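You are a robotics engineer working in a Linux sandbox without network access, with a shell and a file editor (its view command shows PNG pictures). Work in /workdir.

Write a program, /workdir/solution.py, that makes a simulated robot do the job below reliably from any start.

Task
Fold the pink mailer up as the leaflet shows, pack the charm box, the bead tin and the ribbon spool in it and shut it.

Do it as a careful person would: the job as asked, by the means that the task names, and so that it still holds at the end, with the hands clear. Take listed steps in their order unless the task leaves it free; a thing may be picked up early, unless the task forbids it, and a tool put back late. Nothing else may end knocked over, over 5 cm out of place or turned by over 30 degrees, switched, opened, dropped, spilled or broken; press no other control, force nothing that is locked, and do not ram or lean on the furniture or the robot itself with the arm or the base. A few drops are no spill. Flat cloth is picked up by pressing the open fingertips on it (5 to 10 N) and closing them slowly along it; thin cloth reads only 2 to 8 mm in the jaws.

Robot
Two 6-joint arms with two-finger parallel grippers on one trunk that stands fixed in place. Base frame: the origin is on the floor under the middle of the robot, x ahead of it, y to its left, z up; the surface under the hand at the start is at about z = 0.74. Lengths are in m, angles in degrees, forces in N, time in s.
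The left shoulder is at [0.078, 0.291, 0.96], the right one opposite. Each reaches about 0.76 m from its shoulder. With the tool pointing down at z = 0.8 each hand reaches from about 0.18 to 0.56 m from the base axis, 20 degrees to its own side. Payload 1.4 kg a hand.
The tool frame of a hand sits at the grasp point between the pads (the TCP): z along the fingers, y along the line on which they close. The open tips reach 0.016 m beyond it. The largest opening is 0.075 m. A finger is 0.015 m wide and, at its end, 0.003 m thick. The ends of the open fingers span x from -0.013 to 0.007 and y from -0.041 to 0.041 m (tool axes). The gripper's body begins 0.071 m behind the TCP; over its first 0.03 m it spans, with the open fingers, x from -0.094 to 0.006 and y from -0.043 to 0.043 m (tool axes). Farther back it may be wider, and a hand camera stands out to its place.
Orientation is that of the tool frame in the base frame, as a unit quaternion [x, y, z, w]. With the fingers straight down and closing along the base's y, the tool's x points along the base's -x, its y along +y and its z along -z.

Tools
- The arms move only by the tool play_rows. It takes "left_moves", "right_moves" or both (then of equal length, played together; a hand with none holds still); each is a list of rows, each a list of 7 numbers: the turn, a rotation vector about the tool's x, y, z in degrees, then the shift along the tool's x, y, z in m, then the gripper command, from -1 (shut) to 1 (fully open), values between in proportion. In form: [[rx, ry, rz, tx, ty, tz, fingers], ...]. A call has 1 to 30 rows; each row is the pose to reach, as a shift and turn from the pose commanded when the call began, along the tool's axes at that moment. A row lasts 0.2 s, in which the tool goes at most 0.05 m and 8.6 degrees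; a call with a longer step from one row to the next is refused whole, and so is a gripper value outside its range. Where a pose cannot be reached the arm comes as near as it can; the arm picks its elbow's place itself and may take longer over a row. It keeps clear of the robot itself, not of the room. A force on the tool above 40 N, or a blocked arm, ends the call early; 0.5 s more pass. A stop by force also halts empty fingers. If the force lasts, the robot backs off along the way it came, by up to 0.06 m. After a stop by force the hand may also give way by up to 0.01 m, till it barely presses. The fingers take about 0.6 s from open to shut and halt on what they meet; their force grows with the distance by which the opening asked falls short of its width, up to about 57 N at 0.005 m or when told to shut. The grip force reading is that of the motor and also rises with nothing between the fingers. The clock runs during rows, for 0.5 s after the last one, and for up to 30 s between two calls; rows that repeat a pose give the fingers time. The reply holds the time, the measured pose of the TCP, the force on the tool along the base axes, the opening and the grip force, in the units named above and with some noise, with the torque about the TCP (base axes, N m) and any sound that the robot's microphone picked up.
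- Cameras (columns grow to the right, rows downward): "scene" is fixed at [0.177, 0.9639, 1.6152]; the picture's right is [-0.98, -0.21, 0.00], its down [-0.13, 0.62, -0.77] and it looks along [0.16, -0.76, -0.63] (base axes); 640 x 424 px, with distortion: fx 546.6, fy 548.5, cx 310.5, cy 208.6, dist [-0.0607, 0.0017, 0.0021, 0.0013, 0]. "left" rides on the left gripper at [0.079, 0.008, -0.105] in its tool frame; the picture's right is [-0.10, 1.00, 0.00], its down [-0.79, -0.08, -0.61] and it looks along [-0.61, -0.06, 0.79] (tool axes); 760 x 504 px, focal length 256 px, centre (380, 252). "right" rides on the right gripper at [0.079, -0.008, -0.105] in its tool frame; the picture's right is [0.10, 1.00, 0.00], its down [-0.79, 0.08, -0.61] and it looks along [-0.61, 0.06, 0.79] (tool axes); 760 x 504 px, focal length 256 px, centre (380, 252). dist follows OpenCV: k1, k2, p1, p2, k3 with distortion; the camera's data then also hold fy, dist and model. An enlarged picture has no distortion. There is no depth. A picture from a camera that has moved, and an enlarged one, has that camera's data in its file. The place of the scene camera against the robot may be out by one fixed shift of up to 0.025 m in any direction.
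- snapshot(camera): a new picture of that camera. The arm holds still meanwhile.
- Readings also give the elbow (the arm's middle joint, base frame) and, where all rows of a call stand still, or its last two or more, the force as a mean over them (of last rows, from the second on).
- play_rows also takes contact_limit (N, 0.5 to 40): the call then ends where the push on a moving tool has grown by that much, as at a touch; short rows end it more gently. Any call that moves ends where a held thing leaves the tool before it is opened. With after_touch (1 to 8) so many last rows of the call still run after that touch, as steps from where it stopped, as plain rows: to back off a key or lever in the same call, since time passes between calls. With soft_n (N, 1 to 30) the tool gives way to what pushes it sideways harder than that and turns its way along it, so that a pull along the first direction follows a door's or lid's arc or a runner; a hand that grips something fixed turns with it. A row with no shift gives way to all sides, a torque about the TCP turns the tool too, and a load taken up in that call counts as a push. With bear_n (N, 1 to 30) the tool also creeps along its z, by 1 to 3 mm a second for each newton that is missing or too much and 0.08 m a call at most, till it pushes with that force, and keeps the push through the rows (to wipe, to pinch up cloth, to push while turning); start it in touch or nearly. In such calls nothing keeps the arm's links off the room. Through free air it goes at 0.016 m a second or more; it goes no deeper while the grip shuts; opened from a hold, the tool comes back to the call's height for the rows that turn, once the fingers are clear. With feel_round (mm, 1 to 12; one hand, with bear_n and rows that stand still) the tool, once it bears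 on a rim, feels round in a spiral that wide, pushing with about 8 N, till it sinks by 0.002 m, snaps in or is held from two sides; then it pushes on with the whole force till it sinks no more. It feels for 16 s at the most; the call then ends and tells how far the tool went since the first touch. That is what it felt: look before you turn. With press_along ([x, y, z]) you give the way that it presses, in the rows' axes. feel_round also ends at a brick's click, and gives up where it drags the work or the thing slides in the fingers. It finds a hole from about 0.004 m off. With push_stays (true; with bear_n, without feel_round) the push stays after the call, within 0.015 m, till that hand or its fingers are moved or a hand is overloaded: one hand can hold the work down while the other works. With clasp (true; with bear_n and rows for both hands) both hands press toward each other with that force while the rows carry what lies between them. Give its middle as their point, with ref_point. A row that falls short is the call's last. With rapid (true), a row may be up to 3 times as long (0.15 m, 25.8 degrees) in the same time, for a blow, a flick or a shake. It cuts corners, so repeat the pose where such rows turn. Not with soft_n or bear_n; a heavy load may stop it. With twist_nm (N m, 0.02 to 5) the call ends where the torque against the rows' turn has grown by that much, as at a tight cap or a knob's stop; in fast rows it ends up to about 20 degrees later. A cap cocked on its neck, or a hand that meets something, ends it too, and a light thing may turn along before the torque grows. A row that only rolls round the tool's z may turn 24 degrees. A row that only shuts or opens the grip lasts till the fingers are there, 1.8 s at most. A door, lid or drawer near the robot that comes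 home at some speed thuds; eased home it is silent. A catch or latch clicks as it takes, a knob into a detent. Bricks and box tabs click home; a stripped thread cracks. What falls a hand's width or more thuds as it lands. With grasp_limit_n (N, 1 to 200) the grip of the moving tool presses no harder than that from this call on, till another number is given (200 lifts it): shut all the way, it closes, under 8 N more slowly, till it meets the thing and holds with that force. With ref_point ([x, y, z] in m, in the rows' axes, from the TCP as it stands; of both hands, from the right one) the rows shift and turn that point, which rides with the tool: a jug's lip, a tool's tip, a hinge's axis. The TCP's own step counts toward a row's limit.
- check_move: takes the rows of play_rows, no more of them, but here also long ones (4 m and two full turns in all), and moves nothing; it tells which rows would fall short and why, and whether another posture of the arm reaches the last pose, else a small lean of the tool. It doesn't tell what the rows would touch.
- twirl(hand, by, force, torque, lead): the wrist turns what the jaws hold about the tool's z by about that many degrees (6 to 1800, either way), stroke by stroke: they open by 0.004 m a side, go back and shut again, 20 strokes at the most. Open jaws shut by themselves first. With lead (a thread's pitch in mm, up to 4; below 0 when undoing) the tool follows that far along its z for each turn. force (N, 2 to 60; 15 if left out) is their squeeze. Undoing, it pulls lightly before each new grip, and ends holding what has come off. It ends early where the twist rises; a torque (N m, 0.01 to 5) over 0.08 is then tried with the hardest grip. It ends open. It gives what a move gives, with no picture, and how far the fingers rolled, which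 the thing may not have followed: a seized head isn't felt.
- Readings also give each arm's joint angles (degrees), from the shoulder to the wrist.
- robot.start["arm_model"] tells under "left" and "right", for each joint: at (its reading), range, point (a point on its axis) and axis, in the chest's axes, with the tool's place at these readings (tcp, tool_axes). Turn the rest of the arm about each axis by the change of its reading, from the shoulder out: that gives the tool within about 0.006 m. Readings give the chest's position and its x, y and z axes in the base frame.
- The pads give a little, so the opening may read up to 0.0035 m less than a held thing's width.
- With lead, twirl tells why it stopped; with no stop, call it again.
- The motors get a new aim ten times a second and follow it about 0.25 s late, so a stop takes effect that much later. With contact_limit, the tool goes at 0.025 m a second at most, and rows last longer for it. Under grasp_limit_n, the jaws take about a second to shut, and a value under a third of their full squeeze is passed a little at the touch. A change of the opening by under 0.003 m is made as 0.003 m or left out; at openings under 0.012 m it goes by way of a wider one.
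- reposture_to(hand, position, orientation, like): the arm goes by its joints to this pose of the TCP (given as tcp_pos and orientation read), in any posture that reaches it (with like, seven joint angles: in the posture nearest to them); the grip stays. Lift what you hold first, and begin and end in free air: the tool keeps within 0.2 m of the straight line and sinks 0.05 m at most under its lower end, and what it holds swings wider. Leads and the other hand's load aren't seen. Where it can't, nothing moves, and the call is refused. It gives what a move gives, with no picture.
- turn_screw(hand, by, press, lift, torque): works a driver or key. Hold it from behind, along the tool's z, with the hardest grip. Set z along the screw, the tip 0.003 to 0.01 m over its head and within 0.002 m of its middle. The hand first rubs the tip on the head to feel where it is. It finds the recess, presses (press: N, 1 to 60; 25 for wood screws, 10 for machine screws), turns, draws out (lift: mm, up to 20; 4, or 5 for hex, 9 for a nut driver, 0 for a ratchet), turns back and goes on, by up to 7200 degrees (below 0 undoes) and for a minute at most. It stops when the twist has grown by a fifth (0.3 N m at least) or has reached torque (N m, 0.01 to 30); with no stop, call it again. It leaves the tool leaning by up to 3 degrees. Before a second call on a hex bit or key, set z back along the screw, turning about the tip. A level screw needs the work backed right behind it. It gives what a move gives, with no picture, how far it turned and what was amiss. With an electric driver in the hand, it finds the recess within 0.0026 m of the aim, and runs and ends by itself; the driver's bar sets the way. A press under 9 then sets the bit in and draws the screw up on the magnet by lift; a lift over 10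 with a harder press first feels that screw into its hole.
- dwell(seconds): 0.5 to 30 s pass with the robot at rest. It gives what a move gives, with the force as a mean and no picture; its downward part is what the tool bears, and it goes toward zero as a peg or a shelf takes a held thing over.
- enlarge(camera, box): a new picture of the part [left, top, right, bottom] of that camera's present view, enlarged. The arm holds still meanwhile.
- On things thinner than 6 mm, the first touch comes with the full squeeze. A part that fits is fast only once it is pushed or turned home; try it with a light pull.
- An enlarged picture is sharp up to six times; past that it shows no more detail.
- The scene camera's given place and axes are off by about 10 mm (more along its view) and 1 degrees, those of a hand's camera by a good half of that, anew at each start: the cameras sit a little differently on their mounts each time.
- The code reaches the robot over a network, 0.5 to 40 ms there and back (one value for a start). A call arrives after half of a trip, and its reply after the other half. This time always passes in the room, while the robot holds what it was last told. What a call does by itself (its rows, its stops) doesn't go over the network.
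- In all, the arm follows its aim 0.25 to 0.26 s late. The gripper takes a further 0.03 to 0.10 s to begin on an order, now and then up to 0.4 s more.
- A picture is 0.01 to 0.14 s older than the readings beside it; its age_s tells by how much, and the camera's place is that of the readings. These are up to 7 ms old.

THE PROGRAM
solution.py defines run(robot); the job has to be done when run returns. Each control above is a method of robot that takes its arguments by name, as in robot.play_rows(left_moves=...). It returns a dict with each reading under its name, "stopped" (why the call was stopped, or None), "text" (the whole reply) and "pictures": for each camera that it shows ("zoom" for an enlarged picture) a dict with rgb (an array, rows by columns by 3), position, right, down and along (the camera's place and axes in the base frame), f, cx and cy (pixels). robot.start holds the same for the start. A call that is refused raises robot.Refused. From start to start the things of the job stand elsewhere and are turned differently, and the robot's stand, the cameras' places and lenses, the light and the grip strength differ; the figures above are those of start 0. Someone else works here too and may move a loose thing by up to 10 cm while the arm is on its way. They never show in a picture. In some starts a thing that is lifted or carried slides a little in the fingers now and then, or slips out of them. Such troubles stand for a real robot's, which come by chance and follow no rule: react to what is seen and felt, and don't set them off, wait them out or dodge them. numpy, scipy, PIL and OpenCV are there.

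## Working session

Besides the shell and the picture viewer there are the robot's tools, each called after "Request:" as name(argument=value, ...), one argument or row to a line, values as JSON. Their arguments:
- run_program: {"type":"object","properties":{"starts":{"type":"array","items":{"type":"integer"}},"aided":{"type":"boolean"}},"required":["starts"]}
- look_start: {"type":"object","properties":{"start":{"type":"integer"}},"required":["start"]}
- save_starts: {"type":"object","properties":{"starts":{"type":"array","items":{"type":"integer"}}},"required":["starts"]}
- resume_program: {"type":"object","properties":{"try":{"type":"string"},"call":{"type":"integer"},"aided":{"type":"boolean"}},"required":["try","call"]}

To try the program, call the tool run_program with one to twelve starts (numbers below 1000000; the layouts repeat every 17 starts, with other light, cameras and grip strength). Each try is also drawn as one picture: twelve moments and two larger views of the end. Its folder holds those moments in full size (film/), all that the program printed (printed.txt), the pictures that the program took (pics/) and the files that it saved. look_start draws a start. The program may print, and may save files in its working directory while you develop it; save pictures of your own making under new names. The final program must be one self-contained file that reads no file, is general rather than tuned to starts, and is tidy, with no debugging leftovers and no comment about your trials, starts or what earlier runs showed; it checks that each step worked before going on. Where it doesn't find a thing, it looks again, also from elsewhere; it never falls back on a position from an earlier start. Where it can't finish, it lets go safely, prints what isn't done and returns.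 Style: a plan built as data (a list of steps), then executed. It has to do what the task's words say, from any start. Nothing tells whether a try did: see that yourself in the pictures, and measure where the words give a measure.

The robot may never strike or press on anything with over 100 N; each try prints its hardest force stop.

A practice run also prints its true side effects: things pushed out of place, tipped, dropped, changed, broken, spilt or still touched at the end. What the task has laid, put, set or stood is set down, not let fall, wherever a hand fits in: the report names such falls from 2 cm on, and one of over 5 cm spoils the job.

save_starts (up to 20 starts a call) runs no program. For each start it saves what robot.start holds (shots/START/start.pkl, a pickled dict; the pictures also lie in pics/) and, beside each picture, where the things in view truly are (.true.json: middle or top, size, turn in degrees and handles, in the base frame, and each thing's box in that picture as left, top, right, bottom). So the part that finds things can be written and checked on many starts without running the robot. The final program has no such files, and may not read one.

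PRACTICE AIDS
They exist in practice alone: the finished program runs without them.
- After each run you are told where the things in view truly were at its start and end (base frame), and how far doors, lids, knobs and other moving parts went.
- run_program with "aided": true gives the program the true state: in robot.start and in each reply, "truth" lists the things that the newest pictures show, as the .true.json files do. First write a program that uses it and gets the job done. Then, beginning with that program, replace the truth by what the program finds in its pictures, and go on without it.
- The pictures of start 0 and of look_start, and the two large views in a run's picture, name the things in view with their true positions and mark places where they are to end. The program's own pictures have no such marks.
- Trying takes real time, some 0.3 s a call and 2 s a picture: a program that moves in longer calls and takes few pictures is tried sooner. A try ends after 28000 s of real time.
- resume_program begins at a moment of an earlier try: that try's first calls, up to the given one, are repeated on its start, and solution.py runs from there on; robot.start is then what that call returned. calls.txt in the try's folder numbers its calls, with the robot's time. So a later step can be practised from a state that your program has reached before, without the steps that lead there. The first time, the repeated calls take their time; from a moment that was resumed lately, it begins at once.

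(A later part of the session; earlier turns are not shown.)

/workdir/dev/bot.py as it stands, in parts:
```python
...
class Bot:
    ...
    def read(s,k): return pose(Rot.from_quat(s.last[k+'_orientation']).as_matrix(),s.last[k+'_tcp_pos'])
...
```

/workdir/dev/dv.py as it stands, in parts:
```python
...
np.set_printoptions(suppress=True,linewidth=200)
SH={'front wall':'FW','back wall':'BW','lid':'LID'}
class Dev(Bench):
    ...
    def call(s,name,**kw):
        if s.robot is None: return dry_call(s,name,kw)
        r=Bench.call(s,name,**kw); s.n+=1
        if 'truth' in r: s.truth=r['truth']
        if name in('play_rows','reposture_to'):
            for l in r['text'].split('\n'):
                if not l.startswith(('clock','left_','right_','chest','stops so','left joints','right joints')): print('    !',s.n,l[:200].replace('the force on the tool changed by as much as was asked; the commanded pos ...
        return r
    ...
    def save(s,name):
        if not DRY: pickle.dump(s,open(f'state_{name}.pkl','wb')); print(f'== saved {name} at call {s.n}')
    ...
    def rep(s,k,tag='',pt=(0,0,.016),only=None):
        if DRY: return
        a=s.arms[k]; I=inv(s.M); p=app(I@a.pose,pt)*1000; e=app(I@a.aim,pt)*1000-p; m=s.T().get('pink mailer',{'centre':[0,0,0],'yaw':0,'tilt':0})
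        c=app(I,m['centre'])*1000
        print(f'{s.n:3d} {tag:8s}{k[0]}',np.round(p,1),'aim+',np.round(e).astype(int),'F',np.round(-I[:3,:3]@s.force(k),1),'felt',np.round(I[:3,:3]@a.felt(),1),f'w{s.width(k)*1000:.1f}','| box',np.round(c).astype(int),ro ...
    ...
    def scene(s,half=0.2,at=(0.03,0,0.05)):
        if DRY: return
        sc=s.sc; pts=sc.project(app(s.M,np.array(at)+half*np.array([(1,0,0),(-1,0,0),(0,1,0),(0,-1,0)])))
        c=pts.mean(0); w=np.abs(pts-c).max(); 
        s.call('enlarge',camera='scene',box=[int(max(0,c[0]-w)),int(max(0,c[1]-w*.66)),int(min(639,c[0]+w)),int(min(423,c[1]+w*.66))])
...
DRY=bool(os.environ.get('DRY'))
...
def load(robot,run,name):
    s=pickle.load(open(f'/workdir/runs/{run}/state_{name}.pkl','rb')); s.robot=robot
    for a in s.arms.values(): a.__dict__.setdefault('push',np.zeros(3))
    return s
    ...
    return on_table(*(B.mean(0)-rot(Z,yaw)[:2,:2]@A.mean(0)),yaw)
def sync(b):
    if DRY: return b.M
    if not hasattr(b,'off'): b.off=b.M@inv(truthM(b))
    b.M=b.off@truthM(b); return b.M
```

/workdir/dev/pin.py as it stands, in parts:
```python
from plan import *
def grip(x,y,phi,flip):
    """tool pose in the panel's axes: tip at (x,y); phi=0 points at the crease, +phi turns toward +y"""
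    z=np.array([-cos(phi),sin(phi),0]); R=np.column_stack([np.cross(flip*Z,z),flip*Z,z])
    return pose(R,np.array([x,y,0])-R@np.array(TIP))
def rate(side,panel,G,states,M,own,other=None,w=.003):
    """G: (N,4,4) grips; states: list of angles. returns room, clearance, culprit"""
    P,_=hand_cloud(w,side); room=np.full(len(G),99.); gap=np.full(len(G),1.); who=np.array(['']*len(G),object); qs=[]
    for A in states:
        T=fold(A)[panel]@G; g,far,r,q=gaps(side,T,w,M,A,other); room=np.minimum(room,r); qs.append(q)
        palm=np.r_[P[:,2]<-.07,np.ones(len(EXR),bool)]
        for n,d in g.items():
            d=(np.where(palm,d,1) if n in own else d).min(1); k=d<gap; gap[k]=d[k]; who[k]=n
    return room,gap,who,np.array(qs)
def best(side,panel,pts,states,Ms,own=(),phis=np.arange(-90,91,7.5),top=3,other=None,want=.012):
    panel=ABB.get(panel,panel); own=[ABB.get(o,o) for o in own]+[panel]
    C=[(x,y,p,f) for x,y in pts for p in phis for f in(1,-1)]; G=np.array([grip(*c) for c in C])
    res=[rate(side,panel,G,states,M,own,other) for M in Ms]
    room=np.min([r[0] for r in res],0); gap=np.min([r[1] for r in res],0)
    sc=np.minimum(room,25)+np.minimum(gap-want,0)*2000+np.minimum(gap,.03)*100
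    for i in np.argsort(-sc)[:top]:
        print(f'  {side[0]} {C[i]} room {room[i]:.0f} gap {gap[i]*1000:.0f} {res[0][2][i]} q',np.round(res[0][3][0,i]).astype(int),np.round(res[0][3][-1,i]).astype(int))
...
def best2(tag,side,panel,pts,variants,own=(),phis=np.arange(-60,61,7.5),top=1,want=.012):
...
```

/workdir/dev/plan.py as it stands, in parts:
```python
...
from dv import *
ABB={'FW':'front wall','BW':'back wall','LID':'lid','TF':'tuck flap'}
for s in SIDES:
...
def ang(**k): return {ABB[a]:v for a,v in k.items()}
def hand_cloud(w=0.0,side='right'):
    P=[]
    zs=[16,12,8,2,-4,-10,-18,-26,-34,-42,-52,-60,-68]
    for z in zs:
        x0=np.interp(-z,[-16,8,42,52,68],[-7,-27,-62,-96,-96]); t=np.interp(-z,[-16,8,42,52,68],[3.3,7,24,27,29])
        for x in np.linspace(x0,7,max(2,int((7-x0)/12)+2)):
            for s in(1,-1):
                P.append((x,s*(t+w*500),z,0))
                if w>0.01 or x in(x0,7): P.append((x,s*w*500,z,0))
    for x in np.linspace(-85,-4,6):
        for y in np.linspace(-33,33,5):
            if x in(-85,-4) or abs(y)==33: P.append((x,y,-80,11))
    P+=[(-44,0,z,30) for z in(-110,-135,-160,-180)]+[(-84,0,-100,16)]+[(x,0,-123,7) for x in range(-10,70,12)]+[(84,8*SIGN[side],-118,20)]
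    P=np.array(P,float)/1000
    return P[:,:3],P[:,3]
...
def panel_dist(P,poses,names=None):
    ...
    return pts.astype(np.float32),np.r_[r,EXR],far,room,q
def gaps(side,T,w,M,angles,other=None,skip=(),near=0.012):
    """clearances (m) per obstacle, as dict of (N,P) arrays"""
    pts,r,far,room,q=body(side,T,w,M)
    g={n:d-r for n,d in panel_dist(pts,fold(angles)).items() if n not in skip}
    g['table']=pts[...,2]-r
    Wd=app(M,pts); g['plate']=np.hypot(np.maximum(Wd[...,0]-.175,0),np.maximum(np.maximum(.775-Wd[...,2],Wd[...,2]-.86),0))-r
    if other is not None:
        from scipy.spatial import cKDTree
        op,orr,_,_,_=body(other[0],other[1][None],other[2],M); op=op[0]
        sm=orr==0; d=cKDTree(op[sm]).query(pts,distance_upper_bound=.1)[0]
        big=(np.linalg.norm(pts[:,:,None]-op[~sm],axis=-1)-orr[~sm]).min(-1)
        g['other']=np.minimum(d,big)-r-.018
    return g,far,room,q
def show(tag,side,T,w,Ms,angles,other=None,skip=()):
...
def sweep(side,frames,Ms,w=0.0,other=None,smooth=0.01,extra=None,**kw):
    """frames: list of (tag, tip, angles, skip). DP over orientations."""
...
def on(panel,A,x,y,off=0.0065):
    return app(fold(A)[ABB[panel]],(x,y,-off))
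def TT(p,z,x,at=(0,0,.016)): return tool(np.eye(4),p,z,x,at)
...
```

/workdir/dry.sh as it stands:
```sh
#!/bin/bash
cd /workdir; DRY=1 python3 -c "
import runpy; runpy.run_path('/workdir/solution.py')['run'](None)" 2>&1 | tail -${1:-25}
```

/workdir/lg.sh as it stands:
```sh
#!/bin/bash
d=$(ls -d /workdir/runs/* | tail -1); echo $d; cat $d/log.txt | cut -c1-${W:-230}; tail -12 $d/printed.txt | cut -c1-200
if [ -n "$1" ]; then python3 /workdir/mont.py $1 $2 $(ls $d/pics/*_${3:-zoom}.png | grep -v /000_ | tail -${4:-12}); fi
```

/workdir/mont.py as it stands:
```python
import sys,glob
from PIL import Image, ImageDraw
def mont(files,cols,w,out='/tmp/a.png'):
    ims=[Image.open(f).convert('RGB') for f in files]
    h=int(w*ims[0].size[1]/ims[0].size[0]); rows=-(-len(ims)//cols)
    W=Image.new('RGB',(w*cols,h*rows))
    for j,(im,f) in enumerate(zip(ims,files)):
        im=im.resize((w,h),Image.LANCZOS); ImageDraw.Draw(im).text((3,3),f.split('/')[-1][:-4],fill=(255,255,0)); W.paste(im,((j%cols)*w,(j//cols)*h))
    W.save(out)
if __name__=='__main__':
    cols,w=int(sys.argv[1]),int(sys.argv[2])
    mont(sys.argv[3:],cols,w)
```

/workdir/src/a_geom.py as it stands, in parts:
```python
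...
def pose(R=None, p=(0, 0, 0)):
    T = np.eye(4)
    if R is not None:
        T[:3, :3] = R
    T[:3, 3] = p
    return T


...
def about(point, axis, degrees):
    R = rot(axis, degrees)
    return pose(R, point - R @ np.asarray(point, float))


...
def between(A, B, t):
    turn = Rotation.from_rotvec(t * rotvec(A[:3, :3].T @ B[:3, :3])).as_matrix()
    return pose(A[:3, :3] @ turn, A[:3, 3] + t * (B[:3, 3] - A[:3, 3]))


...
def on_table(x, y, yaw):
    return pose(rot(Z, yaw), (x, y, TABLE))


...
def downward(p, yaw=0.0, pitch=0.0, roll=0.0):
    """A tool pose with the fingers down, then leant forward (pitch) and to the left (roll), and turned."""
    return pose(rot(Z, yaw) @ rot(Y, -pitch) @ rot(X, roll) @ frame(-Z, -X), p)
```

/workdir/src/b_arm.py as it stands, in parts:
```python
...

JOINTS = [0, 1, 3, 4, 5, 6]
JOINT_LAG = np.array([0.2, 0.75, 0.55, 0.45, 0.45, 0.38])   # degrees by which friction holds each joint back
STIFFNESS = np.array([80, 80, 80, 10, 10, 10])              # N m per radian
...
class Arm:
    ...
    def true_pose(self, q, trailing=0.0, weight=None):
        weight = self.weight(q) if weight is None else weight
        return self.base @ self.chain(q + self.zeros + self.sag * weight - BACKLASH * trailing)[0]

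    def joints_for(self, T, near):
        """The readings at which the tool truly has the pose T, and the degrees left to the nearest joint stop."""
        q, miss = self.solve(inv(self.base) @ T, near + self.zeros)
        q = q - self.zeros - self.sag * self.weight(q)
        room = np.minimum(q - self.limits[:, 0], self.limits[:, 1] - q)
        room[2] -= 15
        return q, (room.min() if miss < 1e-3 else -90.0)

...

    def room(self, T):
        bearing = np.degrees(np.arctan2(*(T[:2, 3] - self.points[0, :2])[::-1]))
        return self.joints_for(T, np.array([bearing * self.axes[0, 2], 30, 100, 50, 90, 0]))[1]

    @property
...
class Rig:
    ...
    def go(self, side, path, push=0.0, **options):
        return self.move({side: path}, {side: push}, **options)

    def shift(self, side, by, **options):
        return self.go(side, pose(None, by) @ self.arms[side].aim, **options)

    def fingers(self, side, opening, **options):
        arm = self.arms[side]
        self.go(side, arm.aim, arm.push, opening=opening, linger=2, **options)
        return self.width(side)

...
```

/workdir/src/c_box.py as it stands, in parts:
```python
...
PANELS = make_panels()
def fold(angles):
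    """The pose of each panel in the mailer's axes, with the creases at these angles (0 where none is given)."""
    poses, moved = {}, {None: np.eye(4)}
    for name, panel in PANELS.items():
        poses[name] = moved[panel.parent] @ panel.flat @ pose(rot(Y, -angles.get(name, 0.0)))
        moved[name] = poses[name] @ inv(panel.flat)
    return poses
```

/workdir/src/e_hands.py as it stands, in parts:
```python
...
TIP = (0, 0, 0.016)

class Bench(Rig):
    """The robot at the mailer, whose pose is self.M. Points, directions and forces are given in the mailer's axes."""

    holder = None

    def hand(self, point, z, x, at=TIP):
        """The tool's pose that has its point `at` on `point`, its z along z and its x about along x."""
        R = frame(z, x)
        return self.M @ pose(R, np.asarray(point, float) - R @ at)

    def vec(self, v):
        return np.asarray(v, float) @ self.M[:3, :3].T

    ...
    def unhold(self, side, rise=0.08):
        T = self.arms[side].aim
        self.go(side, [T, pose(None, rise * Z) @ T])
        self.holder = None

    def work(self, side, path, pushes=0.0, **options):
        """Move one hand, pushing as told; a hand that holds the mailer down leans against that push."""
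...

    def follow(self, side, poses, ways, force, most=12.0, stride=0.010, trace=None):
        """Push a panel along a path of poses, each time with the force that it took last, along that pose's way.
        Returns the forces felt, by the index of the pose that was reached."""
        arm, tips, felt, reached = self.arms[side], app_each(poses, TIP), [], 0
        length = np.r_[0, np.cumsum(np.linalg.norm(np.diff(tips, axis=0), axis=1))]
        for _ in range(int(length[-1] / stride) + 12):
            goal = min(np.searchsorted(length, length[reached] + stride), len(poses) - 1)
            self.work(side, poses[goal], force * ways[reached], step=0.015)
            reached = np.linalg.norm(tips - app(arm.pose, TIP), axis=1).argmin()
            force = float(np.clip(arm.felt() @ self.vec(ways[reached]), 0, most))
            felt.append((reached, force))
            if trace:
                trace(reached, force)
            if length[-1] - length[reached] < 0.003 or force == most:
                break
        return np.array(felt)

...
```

```bash
cd /workdir; python3 - <<'EOF'
import re
s=open('dev/plan.py').read()
s=s.replace("g={n:d-r for n,d in panel_dist(pts,fold(angles)).items() if n not in skip}","g={n:d-r for n,d in panel_dist(pts,tfold(angles)).items() if n not in skip}")
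s=s.replace("def gaps(side","def tfold(A):\n    Tt=about((.059,0,.0015),Y,A.get('tip',0)); return {n:Tt@T for n,T in fold(A).items()}\ndef gaps(side")
s=s.replace("'TF':'tuck flap'}","'TF':'tuck flap','TIP':'tip'}")
s=s.replace("return app(fold(A)[ABB[panel]],(x,y,-off))","return app(tfold(A)[ABB[panel]],(x,y,-off))")
open('dev/plan.py','w').write(s)
EOF
cat > /tmp/p1.py <<'EOF'
import sys; sys.path.insert(0,'/workdir/dev')
from pin import *
Ms=[on_table(.385,-.2,-30),on_table(.41,-.23,-28),on_table(.375,-.2,-25)]
tp=lambda t:ang(TIP=t,BW=t)
steep=lambda tag,R:400*np.maximum(R[:,2,2]+.9,0)*10
H=sweep('right',[('hold',(.105,-.015,.003),[tp(0),tp(50),tp(75),tp(95)],('back wall',))],Ms,extra=steep)[0]
for v in(.06,):
  fr=[(f'up{t}',on('FW',tp(t),r,-v,o),tp(t),()) for t,r,o in((16,.043,.02),(35,.04,.012),(55,.04,.006),(75,.04,.006),(97,.04,.006))]
  sweep('left',fr,Ms,other=('right',H,0))
Ms=[on_table(.385,-.2,-80),on_table(.41,-.23,-80),on_table(.375,-.2,-78)]
G=grip(.085,-.065,30,1); sts=[ang(FW=85,BW=a,LID=min(0,100-a)) for a in(40,100,145)]
for p in((-.005,.04,.003),(-.012,.06,.003),(.01,.06,.003)):
  sweep('left',[('hold',p,sts[::-1],('floor',))],Ms,other=('right',fold(sts[-1])['lid']@G,.003),extra=lambda tag,R:4000*np.maximum(R[:,2,2]+.78,0))
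EOF
python3 /tmp/p1.py
```

```text
hold     z[-0.35  0.2  -0.91] x[-0.21  0.94  0.29] room [25 17 26] q [59 76 62 17 90] LID:7@24 table:9@24
up16     z[ 0.77 -0.4  -0.5 ] x[ 0.21  0.89 -0.4 ] room [30 38 32] q [ 42 135 -56  13  55] plate:-9@181 FW:2@32 LFE:6@37
up35     z[ 0.86 -0.4  -0.31] x[ 0.26  0.88 -0.4 ] room [19 26 21] q [ 40 136 -67  16  60] FW:5@24 plate:10@181 LFE:12@37
up55     z[ 0.86 -0.4  -0.31] x[ 0.26  0.88 -0.4 ] room [34 40 34] q [ 34 129 -54  12  61] FW:7@24 LFE:14@37
up75     z[ 0.86 -0.4  -0.31] x[ 0.26  0.88 -0.4 ] room [45 50 44] q [ 34 117 -44   8  62] FW:14@24
up97     z[ 0.86 -0.4  -0.31] x[ 0.26  0.88 -0.4 ] room [52 51 53] q [ 42 102 -35   4  64] 
hold     z[ 0.55  0.2  -0.81] x[ 0.27 -0.96 -0.05] room [37 16 41] q [ 60  77   7  -6 -77] FW:-1@97 LFE:5@118 table:12@24 other:15@158
hold     z[ 0.55  0.2  -0.81] x[ 0.27 -0.96 -0.05] room [35 12 40] q [ 61  75   9  -7 -75] FW:-1@59 LFE:-0@64 table:12@24
hold     z[ 0.55  0.2  -0.81] x[ 0.47 -0.88  0.1 ] room [29  4 27] q [ 64  71  10  -6 -91] other:-14@158 FW:-9@102 LFE:3@76 table:9@24
```

```bash
cd /workdir; cat > /tmp/p1.py <<'EOF'
import sys; sys.path.insert(0,'/workdir/dev')
from pin import *
Ms=[on_table(.385,-.2,-30),on_table(.41,-.23,-28),on_table(.375,-.2,-25),on_table(.39,-.2,-40)]
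tp=lambda t:ang(TIP=t,BW=t)
for z in((-.3,.2,-.93),(-.3,.35,-.89),(-.2,.3,-.93)):
  for x in((0,-1,0),(.3,-1,0),(-.2,-1,0)):
    show('hold','right',TT((.105,-.015,.003),z,x),0,Ms,tp(95),skip=('back wall',))
Ms=[on_table(.385,-.2,-80),on_table(.41,-.23,-80),on_table(.375,-.2,-78)]
G=grip(.085,-.065,30,1); sts=[ang(FW=85,BW=a,LID=min(0,100-a)) for a in(40,95)]
for p in((.015,.0,.003),(.015,.03,.003),(.025,.02,.003)):
  sweep('left',[('hold',p,sts[::-1],('floor',))],Ms,other=('right',fold(sts[-1])['lid']@G,.003),extra=lambda tag,R:4000*np.maximum(R[:,2,2]+.78,0))
EOF
python3 /tmp/p1.py
```

```text
hold     z[-0.3   0.2  -0.93] x[-0.06 -0.98 -0.19] room [27 17 26 33] q [ 55  77  55  20 -51] 
hold     z[-0.3   0.2  -0.93] x[ 0.21 -0.94 -0.27] room [29 20 28 35] q [ 52  81  53  20 -66] FW:3@132 floor:4@132 LID:16@22
hold     z[-0.3   0.2  -0.93] x[-0.24 -0.96 -0.13] room [26 14 25 32] q [ 56  75  56  20 -41] LID:14@24
hold     z[-0.3   0.35 -0.89] x[-0.11 -0.94 -0.33] room [34 23 32 41] q [ 50  86  47  27 -52] LID:15@22
hold     z[-0.3   0.35 -0.89] x[ 0.18 -0.89 -0.41] room [36 26 34 43] q [ 48  90  45  27 -68] FW:5@132 floor:9@132 LID:14@22
hold     z[-0.3   0.35 -0.89] x[-0.29 -0.92 -0.26] room [32 21 30 40] q [ 52  83  48  27 -41] LID:15@22
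hold     z[-0.2   0.3  -0.93] x[-0.06 -0.95 -0.29] room [42 33 40 47] q [ 47  91  41  21 -50] floor:12@102 FW:14@114
hold     z[-0.2   0.3  -0.93] x[ 0.23 -0.91 -0.34] room [43 36 39 49] q [ 44  95  39  21 -66] FW:-9@132 floor:-5@132
hold     z[-0.2   0.3  -0.93] x[-0.26 -0.93 -0.25] room [40 32 39 46] q [ 48  89  42  21 -39] floor:14@102
hold     z[ 0.59  0.   -0.81] x[-0.57  0.71 -0.42] room [32  7 35] q [ 61  70  14 -11  61] FW:-4@102 other:0@200 table:14@22
hold     z[ 0.55  0.2  -0.81] x[-0.63  0.73 -0.25] room [31  5 33] q [63 68 13  1 64] other:-8@200 FW:-2@102 table:14@22
hold     z[ 0.55  0.2  -0.81] x[-0.27  0.96  0.05] room [23 15 26] q [63 73  8  2 92] other:-4@200 FW:-1@102 table:10@24
```

```bash
cd /workdir; cat > /tmp/p1.py <<'EOF'
import sys; sys.path.insert(0,'/workdir/dev')
from pin import *
B=40
for y,h1 in((-.13,-60),(-.13,-68),(-.10,-60)):
  print(y,h1); CS=((.375,y),(.41,y))
  V=[]
  for c in CS:
    V.append([(on_table(c[0],-.2,-30),B,ang(BW=B)),(on_table(c[0],(y-.2)/2,(-30+h1)/2),16,ang(BW=B,FW=30)),(on_table(*c,h1),0,ang(BW=B,FW=60)),(on_table(*c,h1),0,ang(BW=B,FW=110)),(on_table(*c,h1),0,ang(BW=B,FW=146))])
  best2(f' FW','right','FW',[(.035,v) for v in(-.06,-.03,0,.03,.06)],V,own=('LFE','RFE'))
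  V=[[(on_table(*c,h1),0,ang(FW=85,BW=a,LID=min(0,100-a))) for a in(B-3,70,100,120,145)] for c in CS]
  best2(f' LID','right','LID',[(x,y) for x in(.06,.075,.09) for y in(-.065,-.04)],V,own=('TF','RLW','LLW'))
  G=grip(.08,-.065,30,1)
  for a in(95,145):
    A=ang(FW=80,BW=a,LID=min(0,100-a))
    best('left','FW',[(.03,v) for v in(-.06,-.03,0)],[A],[on_table(*c,h1) for c in CS],own=('LFE','RFE'),other=('right',fold(A)['lid']@G,.003),top=2,phis=np.arange(-45,46,7.5))
EOF
python3 /tmp/p1.py | sed 's/np.float64//'
```

```text
-0.13 -60
 FW r (0.035, -0.06, -30.0, -1) room 17 gap 12 floor4 q [ 10 152 -27 -37 -36] [ 38 108  13 -37   8] [ 48 112  -5  58  11]
 LID r (0.09, -0.065, 37.5, 1) room 15 gap 32 tuck flap1 q [ 46  91  65  59 -50] [-19 143  17  -6  -9] [-15 147  11 -12   0]
  l (0.03, -0.06, (0.0), -1) room 31 gap 29 floor q [ 50  79  42  -3 -70] [ 50  79  42  -3 -70]
  l (0.03, -0.03, (0.0), -1) room 36 gap 29 floor q [ 48  82  40  -3 -73] [ 48  82  40  -3 -73]
  l (0.03, -0.06, (0.0), -1) room 31 gap 22 other q [ 50  79  42  -3 -70] [ 50  79  42  -3 -70]
  l (0.03, -0.03, (7.5), -1) room 30 gap 17 other q [ 51  78  44 -10 -70] [ 51  78  44 -10 -70]
-0.13 -68
 FW r (0.035, -0.06, -30.0, -1) room 21 gap 12 floor4 q [ 10 152 -27 -37 -36] [ 42  99  22 -39  16] [ 46 119 -20  54  22]
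 LID r (0.09, -0.065, 30.0, 1) room 18 gap 28 tuck flap0 q [ 41  98  63  56 -47] [-12 135  28 -13   3] [ -6 136  23 -18  12]
  l (0.03, -0.03, (0.0), -1) room 29 gap 29 floor q [ 51  76  44  -4 -64] [ 51  76  44  -4 -64]
  l (0.03, 0, (0.0), -1) room 36 gap 29 floor q [ 48  81  41  -4 -68] [ 48  81  41  -4 -68]
  l (0.03, -0.06, (-7.5), -1) room 30 gap 20 tuck flap q [ 50  77  40   2 -64] [ 50  77  40   2 -64]
  l (0.03, -0.03, (0.0), -1) room 29 gap 11 tuck flap q [ 51  76  44  -4 -64] [ 51  76  44  -4 -64]
-0.1 -60
 FW r (0.035, -0.06, -30.0, -1) room 19 gap 12 floor4 q [ 10 152 -27 -37 -36] [ 43  99  19 -37  11] [ 48 112 -12  56  18]
 LID r (0.075, -0.065, 30.0, 1) room 18 gap 16 tuck flap2 q [ 46  92  63  56 -46] [ -7 135  22 -10  -3] [ -2 137  17 -14   5]
  l (0.03, -0.06, (0.0), -1) room 39 gap 29 floor q [ 46  86  39  -4 -67] [ 46  86  39  -4 -67]
  l (0.03, -0.03, (0.0), -1) room 44 gap 29 floor q [ 44  90  37  -3 -70] [ 44  90  37  -3 -70]
  l (0.03, -0.06, (7.5), -1) room 32 gap 25 other q [ 50  80  44 -11 -64] [ 50  80  44 -11 -64]
  l (0.03, -0.06, (0.0), -1) room 39 gap 22 other q [ 46  86  39  -4 -67] [ 46  86  39  -4 -67]
```

```bash
cd /workdir; python3 - <<'EOF'
s=open('dev/dv.py').read()
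s=s[:s.index('def sync(b):')]+'''def sync(b,guess=None):
    b.__dict__.setdefault('angles',{})
    if DRY: b.angles=dict(b.angles,**(guess or {})); return b.M
    T=b.T(); b.angles=dict(b.angles,**{n[12:]:t['now'] for n,t in T.items() if 'now' in t})
    if 'pink mailer' in T: b.angles['tipped']=T['pink mailer']['tilt'] if T['pink mailer']['tilt']>5 and b.angles.get('right outer wall',0)<20 else 0
    P=fold(b.angles); N=[n for n in('front wall','back wall','left outer wall','right outer wall','left front ear','right front ear','left back ear','right back ear') if 'pink mailer '+n in T]
    A=np.array([P[n][:2,3] for n in N]); B=np.array([T['pink mailer '+n]['pivot'][:2] for n in N]); 
    k=[i for i,n in enumerate(N) if 'wall' in n]
    if len(k)>1: A,B=A[k],B[k]
    a=A-A.mean(0); c=B-B.mean(0)
    yaw=np.degrees(np.arctan2((a[:,0]*c[:,1]-a[:,1]*c[:,0]).sum(),(a*c).sum()))
    M=on_table(*(B.mean(0)-rot(Z,yaw)[:2,:2]@A.mean(0)),yaw)
    if not hasattr(b,'off'): b.off=b.M@inv(M)
    b.M=b.off@M; return b.M
ABB={'FW':'front wall','BW':'back wall','LID':'lid','TF':'tuck flap','TIP':'tipped'}
for _s in SIDES:
    for _n in ('front ear','back ear','outer wall','wall top','inner wall','lid wing'): ABB[(_s[0]+''.join(w[0] for w in _n.split())).upper()]=_s+' '+_n
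def ang(**k): return {ABB[a]:v for a,v in k.items()}
'''
open('dev/dv.py','w').write(s)
s=open('dev/plan.py').read()
i=s.index("ABB={"); j=s.index('def hand_cloud')
s=s[:i]+s[j:]
s=s.replace("def tfold(A):\n    Tt=about((.059,0,.0015),Y,A.get('tip',0)); return {n:Tt@T for n,T in fold(A).items()}\n","").replace('tfold','fold')
open('dev/plan.py','w').write(s)
s=open('src/c_box.py').read()
s=s.replace('''    """The pose of each panel in the mailer's axes, with the creases at these angles (0 where none is given)."""
    poses, moved = {}, {None: np.eye(4)}''','''    """The pose of each panel in the mailer's axes, with the creases at these angles (0 where none is given).
    The angle "tipped" is that by which the whole has tipped over the crease of its back wall."""
    poses, moved = {}, {None: about(PANELS["back wall"].flat[:3, 3], Y, angles.get("tipped", 0.0))}''')
open('src/c_box.py','w').write(s)
s=open('src/e_hands.py').read()
s=s.replace('''class Bench(Rig):''','''def grip(x, y, lean, flip):
    """The tool's pose in a panel's axes, with its tips at x, y. Without lean (toward y) they point at the crease."""
    z = np.array([-cos(lean), sin(lean), 0])
    R = np.column_stack([np.cross(flip * Z, z), flip * Z, z])
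    return pose(R, np.array([x, y, 0]) - R @ TIP)


def back(T, distance):
    return T @ pose(None, (0, 0, -distance))


class Bench(Rig):''')
s=s.replace('''    def follow(self''','''    def place(self, panel, changes=None, M=None):
        return (self.M if M is None else M) @ fold({**self.angles, **(changes or {})})[panel]

    def pinch(self, side, panel, G, run_up=0.05, opening=0.04):
        T = self.place(panel) @ G
        self.go(side, [pose(None, 0.04 * Z) @ back(T, run_up), back(T, run_up)], opening=opening)
        self.go(side, T, step=0.02, linger=1)
        return self.fingers(side, 0)

    def let_go(self, side, run_up=0.05, opening=0.04):
        arm = self.arms[side]
        self.go(side, arm.aim)
        self.fingers(side, opening)
        self.go(side, [back(arm.aim, run_up), pose(None, 0.04 * Z) @ back(arm.aim, run_up)])
        if self.holder and self.holder[0] == side:
            self.holder = None

    def follow(self''')
open('src/e_hands.py','w').write(s)
s=open('dev/pin.py').read()
i=s.index('def grip'); j=s.index('def rate(')
open('dev/pin.py','w').write(s[:i]+s[j:])
EOF
cat > solution.py <<'EOF'
import sys,time; sys.path.insert(0,'/workdir/dev')
from dv import *
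@guarded
def run(robot):
    b=load(robot,'039_start3','pried'); b.call('dwell',seconds=0.5); b.angles={}
    W=lambda *a,**k:b.work('left',*a,**k)
    b.go('right',b.hand((.105,-.015,.003),(-.25,.28,-.93),(-.1,-1,0)),-22*Z,step=.015); b.rep('right','pivot')
    zl,xl=np.array((.6,-.35,-.72)),(-.28,1,0); S=lambda p,k=0:b.hand(p,zl+k*(np.array((.86,-.4,-.31))-zl),xl); v=.06
    W([S((-.13,.12,.09)),S((-.135,.125,.025))],opening=0,linger=1); W([S((-.105,.11,.016)),S((-.098,v,.016))],step=.015); b.rep('left','under')
    def tip(a):
        P=fold(ang(TIP=a,BW=a))['front wall']; k=np.clip((a-16)/30,0,1)
        return S(app(P,(.043,-v,-.024+.019*k)),k),P[:3,2]
    As=np.arange(16,104,2.); T,D=zip(*map(tip,As))
    b.follow('left',T,D,1,most=5,stride=.03,trace=lambda i,f:b.rep('left',f'{As[i]:.0f} {f:.1f}'))
    b.call('dwell',seconds=2); b.rep('left','top')
    W([T[i] for i in (-1,-10,-20,-30)]); W([pose(None,b.vec((-.03,.04,0)))@T[-30],pose(None,b.vec((-.05,.12,.12)))@T[-30]]); b.rep('left','back')
    b.unhold('right',.16); sync(b,ang(TIP=40,BW=40)); b.rep('right','free'); b.go('left',downward((.27,.17,.97))); b.save('tipped'); b.scene()
    G=grip(.033,-.055,-28,-1); M0=b.M; M1=on_table(.39,-.12,-65); t=b.angles['tipped']
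    T=b.place('front wall')@G; b.go('right',pose(None,.06*Z)@back(T,.05))
    b.pinch('right','front wall',G); b.rep('right','pinch')
    st=[(between(M0,M1,k),ang(TIP=t*(1-k),FW=(t+20)*k)) for k in(.25,.5,.75,1)]
    b.go('right',[b.place('front wall',A,M)@G for M,A in st],np.outer((0,1,2,3),-Z),step=.02); b.M=M1; b.angles['tipped']=0; b.rep('right','down')
    F=lambda a:b.place('front wall',ang(FW=a))@G
    b.go('right',[F(80),F(100)],-4*Z); b.rep('right','100')
    b.go('right',[F(120),F(140)],-7*Z); b.rep('right','140')
    b.go('right',F(148),-9*Z); b.rep('right','148'); b.call('dwell',seconds=10); b.rep('right','held'); b.scene()
    b.go('right',[F(125),F(105),F(86)],-2*Z); b.let_go('right'); b.rep('right','free'); sync(b,ang(FW=85)); b.save('fw')
    G2=grip(.08,-.065,33,1); T=b.place('lid')@G2
    b.go('right',[downward((.33,-.2,1.0),-30),between(downward((.33,-.3,1.0),-30),back(T,.09),.5)])
    GH=grip(.032,-.06,0,-1); b.pinch('left','front wall',GH); b.go('left',b.place('front wall',ang(FW=80))@GH,-10*Z); b.holder='left',10; sync(b); b.rep('left','hold')
    b.pinch('right','lid',G2,.09); b.rep('right','lid'); b.save('lidpinch')
    L=lambda a:b.place('lid',ang(BW=a,LID=min(0,100-a)))@G2
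    for a,f in((55,(-3,0,-1)),(70,(-3,0,-2)),(85,(-3,0,-3)),(100,(-3,0,-5)),(115,(-3,0,-8)),(130,(-2,0,-10)),(146,(-1,0,-14))):
        b.work('right',L(a),f); b.rep('right',f'{a}')
    b.call('dwell',seconds=10); b.rep('right','held'); b.scene()
    b.work('right',[b.place('lid',ang(BW=a,LID=l))@G2 for a,l in((120,-30),(100,-22),(86,-18))]); b.rep('right','back')
    b.angles.update(ang(BW=86,LID=-18)); b.let_go('right',.08); b.rep('right','free'); b.scene(); b.save('bw')
EOF
./dry.sh
```

```text
   dry 187 line [17] roomR:4@0r9
   dry 189 line [17] roomR:4@0r0
   dry 226 line [31] roomR:-1@0r5
```

```bash
cd /workdir; python3 - <<'EOF'
s=open('src/b_arm.py').read()
s=s.replace('''    def room(self, T):
        bearing = np.degrees(np.arctan2(*(T[:2, 3] - self.points[0, :2])[::-1]))
        return self.joints_for(T, np.array([bearing * self.axes[0, 2], 30, 100, 50, 90, 0]))[1]
''','''    def posture(self, T):
        bearing = np.degrees(np.arctan2(*(app(T, WRIST)[:2] - self.points[0, :2])[::-1]))
        return self.joints_for(T, np.array([bearing * self.axes[0, 2], 30, 100, 50, 90, 0]))

    def room(self, T):
        return self.posture(T)[1]

    def swing(self, goals):
        """Poses on the way to each goal in turn along which the joints turn evenly."""
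        path, q = [], self.wanted
        for goal in goals:
            before, q = q, self.posture(goal)[0]
            count = int(np.abs(q - before).max() / 12) + 1
            path += [self.true_pose(before + (q - before) * k / count) for k in range(1, count)] + [goal]
        return path
''')
s=s.replace("JOINTS = [0, 1, 3, 4, 5, 6]","JOINTS = [0, 1, 3, 4, 5, 6]\nWRIST = (-0.044, 0, -0.167)")
s=s.replace('''    def shift(self''','''    def travel(self, side, goals, **options):
        return self.go(side, self.arms[side].swing(np.reshape(goals, (-1, 4, 4))), **options)

    def shift(self''')
open('src/b_arm.py','w').write(s)
s=open('solution.py').read()
s=s.replace("b.go('right',[downward((.33,-.2,1.0),-30),between(downward((.33,-.3,1.0),-30),back(T,.09),.5)])","b.travel('right',[downward((.36,-.2,.97),-30),pose(None,.04*Z)@back(T,.09)])")
s=s.replace("b.go('right',pose(None,.06*Z)@back(T,.05))","b.travel('right',[downward((.36,-.2,.97),-30),pose(None,.04*Z)@back(T,.05)])")
open('solution.py','w').write(s)
EOF
./dry.sh
```

```text
   dry 187 line [17] roomR:4@0r9
   dry 189 line [17] roomR:4@0r0
   dry 218 line [29] roomR:1@0r29
   dry 220 line [29] roomR:-1@0r1
   dry 222 line [30] roomR:-1@0r0
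   dry 224 line [30] roomR:-1@0r0
   dry 226 line [30] roomR:-1@0r0
   dry 228 line [30] roomR:-1@0r0
   dry 230 line [31] roomR:-1@0r0
```

```bash
cd /workdir; python3 - <<'EOF'
s=open('src/e_hands.py').read()
s=s.replace("self.go(side, [pose(None, 0.04 * Z) @ back(T, run_up), back(T, run_up)], opening=opening)","self.travel(side, back(T, run_up), opening=opening)")
s=s.replace("self.go(side, [back(arm.aim, run_up), pose(None, 0.04 * Z) @ back(arm.aim, run_up)])","self.go(side, back(arm.aim, run_up))")
open('src/e_hands.py','w').write(s)
s=open('solution.py').read()
s=s.replace("pose(None,.04*Z)@back(T,.09)])","back(T,.07)],opening=.04)").replace("G2,.09)","G2,.07)").replace("pose(None,.04*Z)@back(T,.05)])","pose(None,.02*Z)@back(T,.06)])")
s=s.replace("b.let_go('right'); b.rep","b.let_go('right',.07); b.rep").replace("GH=grip(.032,-.06,0,-1); b.pinch('left','front wall',GH)","GH=grip(.032,-.06,0,-1); b.pinch('left','front wall',GH,.06)")
open('solution.py','w').write(s)
EOF
./dry.sh; cat > /tmp/p1.py <<'EOF'
import sys; sys.path.insert(0,'/workdir/dev')
from pin import *
M=on_table(.39,-.12,-65)
for r in(0,.05,.07):
  T=back(fold(ang(BW=40))['lid']@grip(.08,-.065,33,1),r); show('lid','right',T,.04,[M],ang(BW=40,FW=85)); print(app(M@T,TIP))
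EOF
python3 /tmp/p1.py
```

```text
   dry 187 line [17] roomR:4@0r9
   dry 189 line [17] roomR:4@0r0
lid      z[-0.64  0.54 -0.54] x[-0.42 -0.84 -0.35] room [19] q [ 39 100  54  56 -40] 
[ 0.40238467 -0.3003621   0.83354719]
lid      z[-0.64  0.54 -0.54] x[-0.42 -0.84 -0.35] room [19] q [ 40  93  69  55 -50] 
[ 0.39127988 -0.3409841   0.86050154]
lid      z[-0.64  0.54 -0.54] x[-0.42 -0.84 -0.35] room [13] q [ 40  89  75  54 -54] 
[ 0.38683796 -0.3572329   0.87128328]
```

Request:
resume_program(
  try="039_start3",
  call=157,
  aided=true,
)

```text
start 3: the program ran to its end; ended at 261 s after 102 calls; force stops 0; side effects: order box front is still touched; picture: runs/045_start3/film.png
truly, at the start (base frame, m): pink mailer middle [0.344, -0.135, 0.741], turned -83.0 degrees; charm box middle [0.335, 0.172, 0.752], turned -99.0 degrees; pink mailer inside top [0.348, -0.134, 0.743], turned -83.0 degrees; bead tin middle [0.422, 0.152, 0.752], turned -113.0 degrees; ribbon spool middle [0.51, 0.132, 0.752], turned -88.0 degrees; pink mailer front wall middle [0.255, -0.146, 0.741], turned to 0.0 degrees (shut 90.0, open 0.0); order tray middle [0.422, 0.152, 0.744], turned -103.0 degrees; pink mailer left outer wall middle [0.329, -0.01, 0.741], turned to -0.0 degrees (shut 90.0, open 0.0); pink mailer left front ear middle [0.242, -0.03, 0.741], turned to -0.0 degrees (shut 90.0, open 0.0); pink mailer back wall middle [0.434, -0.123, 0.741], turned to -0.0 degrees (shut 90.0, open 0.0); pink mailer left inner wall middle [0.321, 0.058, 0.741], turned to 0.0 degrees (shut 90.0, open 0.0); pink mailer right outer wall middle [0.36, -0.259, 0.741], turned to -0.0 degrees (shut 90.0, open 0.0); pink mailer right front ear middle [0.27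, -0.261, 0.741], turned to -0.0 degrees (shut 90.0, open 0.0); pink mailer left wall top middle [0.325, 0.024, 0.741], turned to 0.0 degrees (shut 90.0, open 0.0); pink mailer left back ear middle [0.419, -0.008, 0.741], turned to 0.0 degrees (shut 90.0, open 0.0); pink mailer right back ear middle [0.447, -0.239, 0.741], turned to 0.0 degrees (shut 90.0, open 0.0)
truly, at the end (base frame, m): pink mailer middle [0.395, -0.118, 0.742], turned -155.0 degrees; charm box middle [0.335, 0.172, 0.752], turned -99.0 degrees; pink mailer inside top [0.397, -0.122, 0.743], turned -155.0 degrees; bead tin middle [0.422, 0.152, 0.752], turned -113.0 degrees; pink mailer left front ear middle [0.47, -0.006, 0.77], turned to -10.4 degrees (shut 90.0, open 0.0); pink mailer front wall middle [0.367, -0.06, 0.772], turned to 79.7 degrees (shut 90.0, open 0.0); pink mailer right lid wing middle [0.341, -0.251, 0.855], turned to 0.1 degrees (shut 90.0, open 0.0); pink mailer left outer wall middle [0.508, -0.065, 0.742], turned to 0.0 degrees (shut 90.0, open 0.0); pink mailer tuck flap middle [0.454, -0.243, 0.928], turned to 0.0 degrees (shut 90.0, open 0.0); pink mailer left wall top middle [0.54, -0.05, 0.742], turned to -0.0 degrees (shut 90.0, open 0.0); pink mailer back wall middle [0.422, -0.176, 0.773], turned to 81.5 degrees (shut 90.0, open 0.0); pink mailer left back ear middle [0.529, -0.13, 0.771], turned to -9.1 degrees (shut 90.0, open 0.0); pink mailer left inner wall middle [0.571, -0.036, 0.742], turned to 0.1 degrees (shut 90.0, open 0.0); pink mailer lid middle [0.436, -0.205, 0.854], turned to -20.7 degrees (shut 90.0, open 0.0); pink mailer right front ear middle [0.261, -0.105, 0.77], turned to -10.4 degrees (shut 90.0, open 0.0); pink mailer left lid wing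 middle [0.531, -0.161, 0.855], turned to 0.1 degrees (shut 90.0, open 0.0)
truly, parts that move: pink mailer front wall turns from 90 (shut) to 0 (open) degrees: 0 at the start, 0 to 146.5 on the way, 79.7 at the end; pink mailer left outer wall turns from 90 (shut) to 0 (open) degrees: -0 at the start, -0 to 1.6 on the way, 0 at the end; pink mailer left front ear turns from 90 (shut) to 0 (open) degrees: -0 at the start, -23.5 to -0 on the way, -10.4 at the end; pink mailer back wall turns from 90 (shut) to 0 (open) degrees: -0 at the start, -0 to 146.2 on the way, 81.5 at the end; pink mailer left inner wall turns from 90 (shut) to 0 (open) degrees: 0 at the start, 0 to 0.1 on the way, 0.1 at the end; pink mailer right outer wall turns from 90 (shut) to 0 (open) degrees: -0 at the start, -0 to 1.6 on the way, 0 at the end; pink mailer right front ear turns from 90 (shut) to 0 (open) degrees: -0 at the start, -23.5 to -0 on the way, -10.4 at the end; pink mailer left wall top turns from 90 (shut) to 0 (open) degrees: 0 at the start, 0 to 0 on the way, -0 at the end
```

```bash
cd /workdir; ./lg.sh 2 600
```

```text
/workdir/runs/045_start3
160 pivot   r [101.9 -18.1   0.3] aim+ [3 3 3] F [  1.   -0.4 -21.5] felt [  0.6   0.8 -20.6] w0.0 | box [ 6  9 18] 0 16 BW=16
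164 under   l [-100.4   62.5   12.2] aim+ [ 2 -2  4] F [ 1.3 -0.9 -0.4] felt [0.  0.1 0.4] w0.0 | box [ 7  8 18] 0 16 BW=16 ROW=2
166 28 0.6  l [-90.5  61.2  59.3] aim+ [-3 -1 -3] F [-0.4  1.8  1.3] felt [-0.  -0.1  0.7] w0.0 | box [10  9 27] 0 26 BW=25 ROW=2
168 38 0.6  l [-75.1  62.1  91.7] aim+ [ 1 -2  1] F [0.7 1.  0.3] felt [-0.3  0.2  1. ] w0.0 | box [14  9 36] 0 35 BW=35 FW=2 ROW=2
170 46 2.0  l [-56.3  60.7 110.5] aim+ [ 4 -1  7] F [ 2.2 -0.7  0.7] felt [ 2.3 -0.7  0.5] w0.0 | box [20  9 43] 0 44 BW=43 FW=2 ROW=2
172 58 1.7  l [-29.8  59.6 136. ] aim+ [-1  0 -1] F [1.6 0.1 2.5] felt [ 1.3 -0.2  1.2] w0.0 | box [31  9 51] 0 57 BW=56 FW=3 ROW=2
174 70 0.0  l [ -0.3  59.  154.7] aim+ [ 0  1 -4] F [ 0.8 -0.2  0.7] felt [-0.6  0.6  1.3] w0.0 | box [42  8 57] 0 69 BW=69 FW=3 ROW=2
176 80 1.6  l [ 28.8  57.  157.6] aim+ [3 3 3] F [ 1.5 -0.6  0.2] felt [ 1.7 -0.3 -0.6] w0.0 | box [52  8 60] 0 79 BW=79 FW=3
178 92 1.4  l [ 59.   57.9 164.4] aim+ [ 1  2 -2] F [ 1.7 -0.8  0.2] felt [1.4 0.1 0. ] w0.0 | box [63  8 60] 0 90 BW=90 FW=3
180 102 1.8 l [ 86.8  58.  162.1] aim+ [ 1  2 -2] F [ 2.5  0.1 -0.3] felt [ 1.7 -0.  -0.5] w0.0 | box [73  8 60] 0 100 BW=99 FW=3 LOW=2 ROW=2
181 top     l [ 87.   58.  162.3] aim+ [ 1  2 -2] F [ 2.5 -0.3 -0.1] felt [ 1.5  0.  -0.4] w0.0 | box [73  8 60] 0 100 BW=100 FW=3 LOW=2 ROW=2
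185 back    l [-111.4  179.3  227.7] aim+ [0 1 1] F [0.3 0.9 1.1] felt [-2.3  0.6  0.4] w0.0 | box [26  9 48] 0 51 BW=51
187 free    r [101.5 -16.1 161.4] aim+ [ 1 -1  1] F [1.5 0.2 1.4] felt [-0.   0.1 -1. ] w0.0 | box [23  7 46] 1 48 BW=48
== saved tipped at call 189
200 pinch   r [-42.8  55.2 112.1] aim+ [ 1 -1  2] F [ 0.2  0.4 -0.4] felt [-0.7 -0.7  0.7] w2.2 | box [23  7 46] 1 48 BW=47
202 down    r [-70.   52.2  30.3] aim+ [-1  3  2] F [-0.1  0.5 -1.5] felt [-0.1  0.6 -4.5] w2.2 | box [2 4 2] 1 0 BW=44 FW=66
204 100     r [-52.1  51.8  32.3] aim+ [-1  3  2] F [ 0.2 -0.3 -3.2] felt [-0.2 -0.7 -1.7] w2.2 | box [2 4 2] 1 0 BW=44 FW=98
206 140     r [-31.9  52.9  21.3] aim+ [-2  2  1] F [ 0.2  2.1 -7.4] felt [-0.6  0.2 -5.9] w2.2 | box [2 4 1] 0 0 BW=44 FW=138 LFE=-3 RFE=-3
208 148     r [-27.8  58.5  18.9] aim+ [-3 -4  0] F [  1.4   3.8 -13.2] felt [-0.1  0.2 -6.2] w2.8 | box [2 9 2] 0 0 BW=44 FW=144 LFE=-11 RFE=-11
209 held    r [-27.2  58.4  17. ] aim+ [-4 -3  2] F [ -0.2   0.8 -10.1] felt [-0.6  0.1 -7.4] w2.2 | box [2 9 1] 0 0 BW=44 FW=146 LFE=-24 RFE=-24
218 free    r [-63.3  20.7  95. ] aim+ [-2  1  1] F [ 0.4 -1.3  0.1] felt [-0.1 -0.2  0.6] w40.3 | box [3 5 2] 0 0 BW=44 FW=85 LFE=-10 RFE=-10
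== saved fw at call 218
228 hold    l [-65.3  58.4  29. ] aim+ [2 1 4] F [-1.9 -1.5 -8.1] felt [ 0.2 -0.  -9.9] w2.2 | box [-2  6  2] 1 0 BW=44 FW=80 LFE=-10 RFE=-10
234 lid     r [162.9 -65.  102.1] aim+ [-1  0 -1] F [-1.1  0.4 -0.1] felt [ 0.2 -0.   0.2] w2.2 | box [-2  6  2] 1 0 BW=44 FW=80 LFE=-10 RFE=-10
== saved lidpinch at call 234
236 55      r [140.5 -67.1 118.8] aim+ [1 2 0] F [-2.1 -2.5  0.7] felt [-3.6  0.7 -2.6] w2.2 | box [-4  6  2] 1 0 BW=55 FW=80 LFE=-10 RFE=-10
238 70      r [107.  -66.7 135.1] aim+ [1 2 1] F [-3.1  1.2 -1.6] felt [-3.5  1.2 -5.1] w2.2 | box [-3  7  2] 1 0 BW=70 FW=80 LFE=-10 RFE=-10
240 85      r [ 70.2 -67.8 142.6] aim+ [1 3 1] F [-2.6 -0.  -1.6] felt [-2.7  0.9 -5.3] w2.2 | box [-3  7  2] 1 0 BW=84 FW=80 LFE=-10 RFE=-10
242 100     r [ 31.1 -68.5 140.2] aim+ [3 3 2] F [-0.9  2.4 -3.5] felt [-2.1  0.3 -5.2] w2.2 | box [-3  7  1] 1 0 BW=100 FW=80 LFE=-10
244 115     r [ 18.3 -68.9 136.4] aim+ [0 4 1] F [ -0.5   4.2 -12.4] felt [ -2.6   1.8 -11.3] w2.2 | box [-3  7  1] 1 0 BW=110 FW=80 LFE=-10 LID=-8 RFE=-10
246 130     r [  5.  -68.9 129.4] aim+ [ 0  4 -1] F [  0.5   1.  -14.3] felt [ -1.4   3.6 -16.2] w2.2 | box [-3  7  1] 1 0 BW=124 FW=80 LFE=-10 LID=-22 RFE=-10
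248 146     r [ -6.4 -70.1 116.8] aim+ [-1  5 -1] F [  1.5   1.5 -18.7] felt [ -0.4   4.4 -21.1] w2.2 | box [-3  7  1] 1 0 BW=138 FW=80 LBE=-3 LFE=-10 LID=-36 RBE=-3 RFE=-10
249 held    r [ -9.6 -70.4 112. ] aim+ [2 5 4] F [  2.1   3.1 -15.5] felt [ -0.    2.3 -17.7] w2.2 | box [-3  7  1] 1 0 BW=146 FW=80 LBE=-23 LFE=-10 LID=-45 RBE=-23 RFE=-10
252 back    r [ 90.4 -66.3 138.7] aim+ [3 1 0] F [-0.2 -0.4  0.9] felt [ 0.3  0.2 -0.1] w2.2 | box [-3  7  2] 1 0 BW=89 FW=80 LBE=-9 LFE=-10 LID=-21 RBE=-9 RFE=-10
258 free    r [ 117.7 -109.7  200.1] aim+ [1 1 1] F [ 0.4 -0.6  1.1] felt [-0.6  0.5 -1.3] w40.0 | box [-3  7  2] 1 0 BW=82 FW=80 LBE=-9 LFE=-10 LID=-21 RFE=-10
== saved bw at call 259
```

```bash
cd /workdir; cat > /tmp/p1.py <<'EOF'
import sys; sys.path.insert(0,'/workdir/dev')
from pin import *
base=ang(FW=86,BW=83,LID=-21,LFE=-10,RFE=-10,LBE=-10,RBE=-10)
for h in(-20,0):
  Ms=[on_table(.38,-.21,h),on_table(.41,-.23,h)]; print('h',h)
  for s in SIDES:
    best(s,'FW',[(.032,-SIGN[s]*v) for v in(.04,.06,.075)],[base],Ms,own=('LFE','RFE'),top=3,phis=-SIGN[s]*np.array([15,22,30,38,45]))
EOF
python3 /tmp/p1.py | sed 's/np.float64//;s/np.int64//'
```

```text
h -20
  l (0.032, -0.04, (-15), -1) room -30 gap 29 floor q [  81   15   91   14 -131] [  81   15   91   14 -131]
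  l (0.032, -0.06, (-15), -1) room -30 gap 29 floor q [  69   39   78   14 -129] [  69   39   78   14 -129]
  l (0.032, -0.075, (-15), -1) room -30 gap 29 floor q [  65   48   74   14 -128] [  65   48   74   14 -128]
  r (0.032, 0.04, (15), -1) room 47 gap 28 front wall q [ 29 120  40 -12 -37] [ 29 120  40 -12 -37]
  r (0.032, 0.06, (15), -1) room 49 gap 28 front wall q [ 27 124  38 -13 -40] [ 27 124  38 -13 -40]
  r (0.032, 0.075, (15), -1) room 48 gap 28 front wall q [ 25 127  36 -13 -42] [ 25 127  36 -13 -42]
h 0
  l (0.032, -0.04, (-15), -1) room -30 gap 29 floor q [  82   14   96   10 -154] [  82   14   96   10 -154]
  l (0.032, -0.06, (-15), -1) room -30 gap 29 floor q [  82   14   96   11 -153] [  82   14   96   11 -153]
  l (0.032, -0.06, (-15), 1) room -30 gap 28 front wall q [85 14 93 10 23] [85 14 93 10 23]
  r (0.032, 0.04, (15), -1) room 45 gap 28 front wall q [ 23 130  31 -15 -59] [ 23 130  31 -15 -59]
  r (0.032, 0.06, (15), -1) room 43 gap 28 front wall q [ 22 132  29 -15 -63] [ 22 132  29 -15 -63]
  r (0.032, 0.075, (15), -1) room 41 gap 28 front wall q [ 20 134  28 -15 -66] [ 20 134  28 -15 -66]
```

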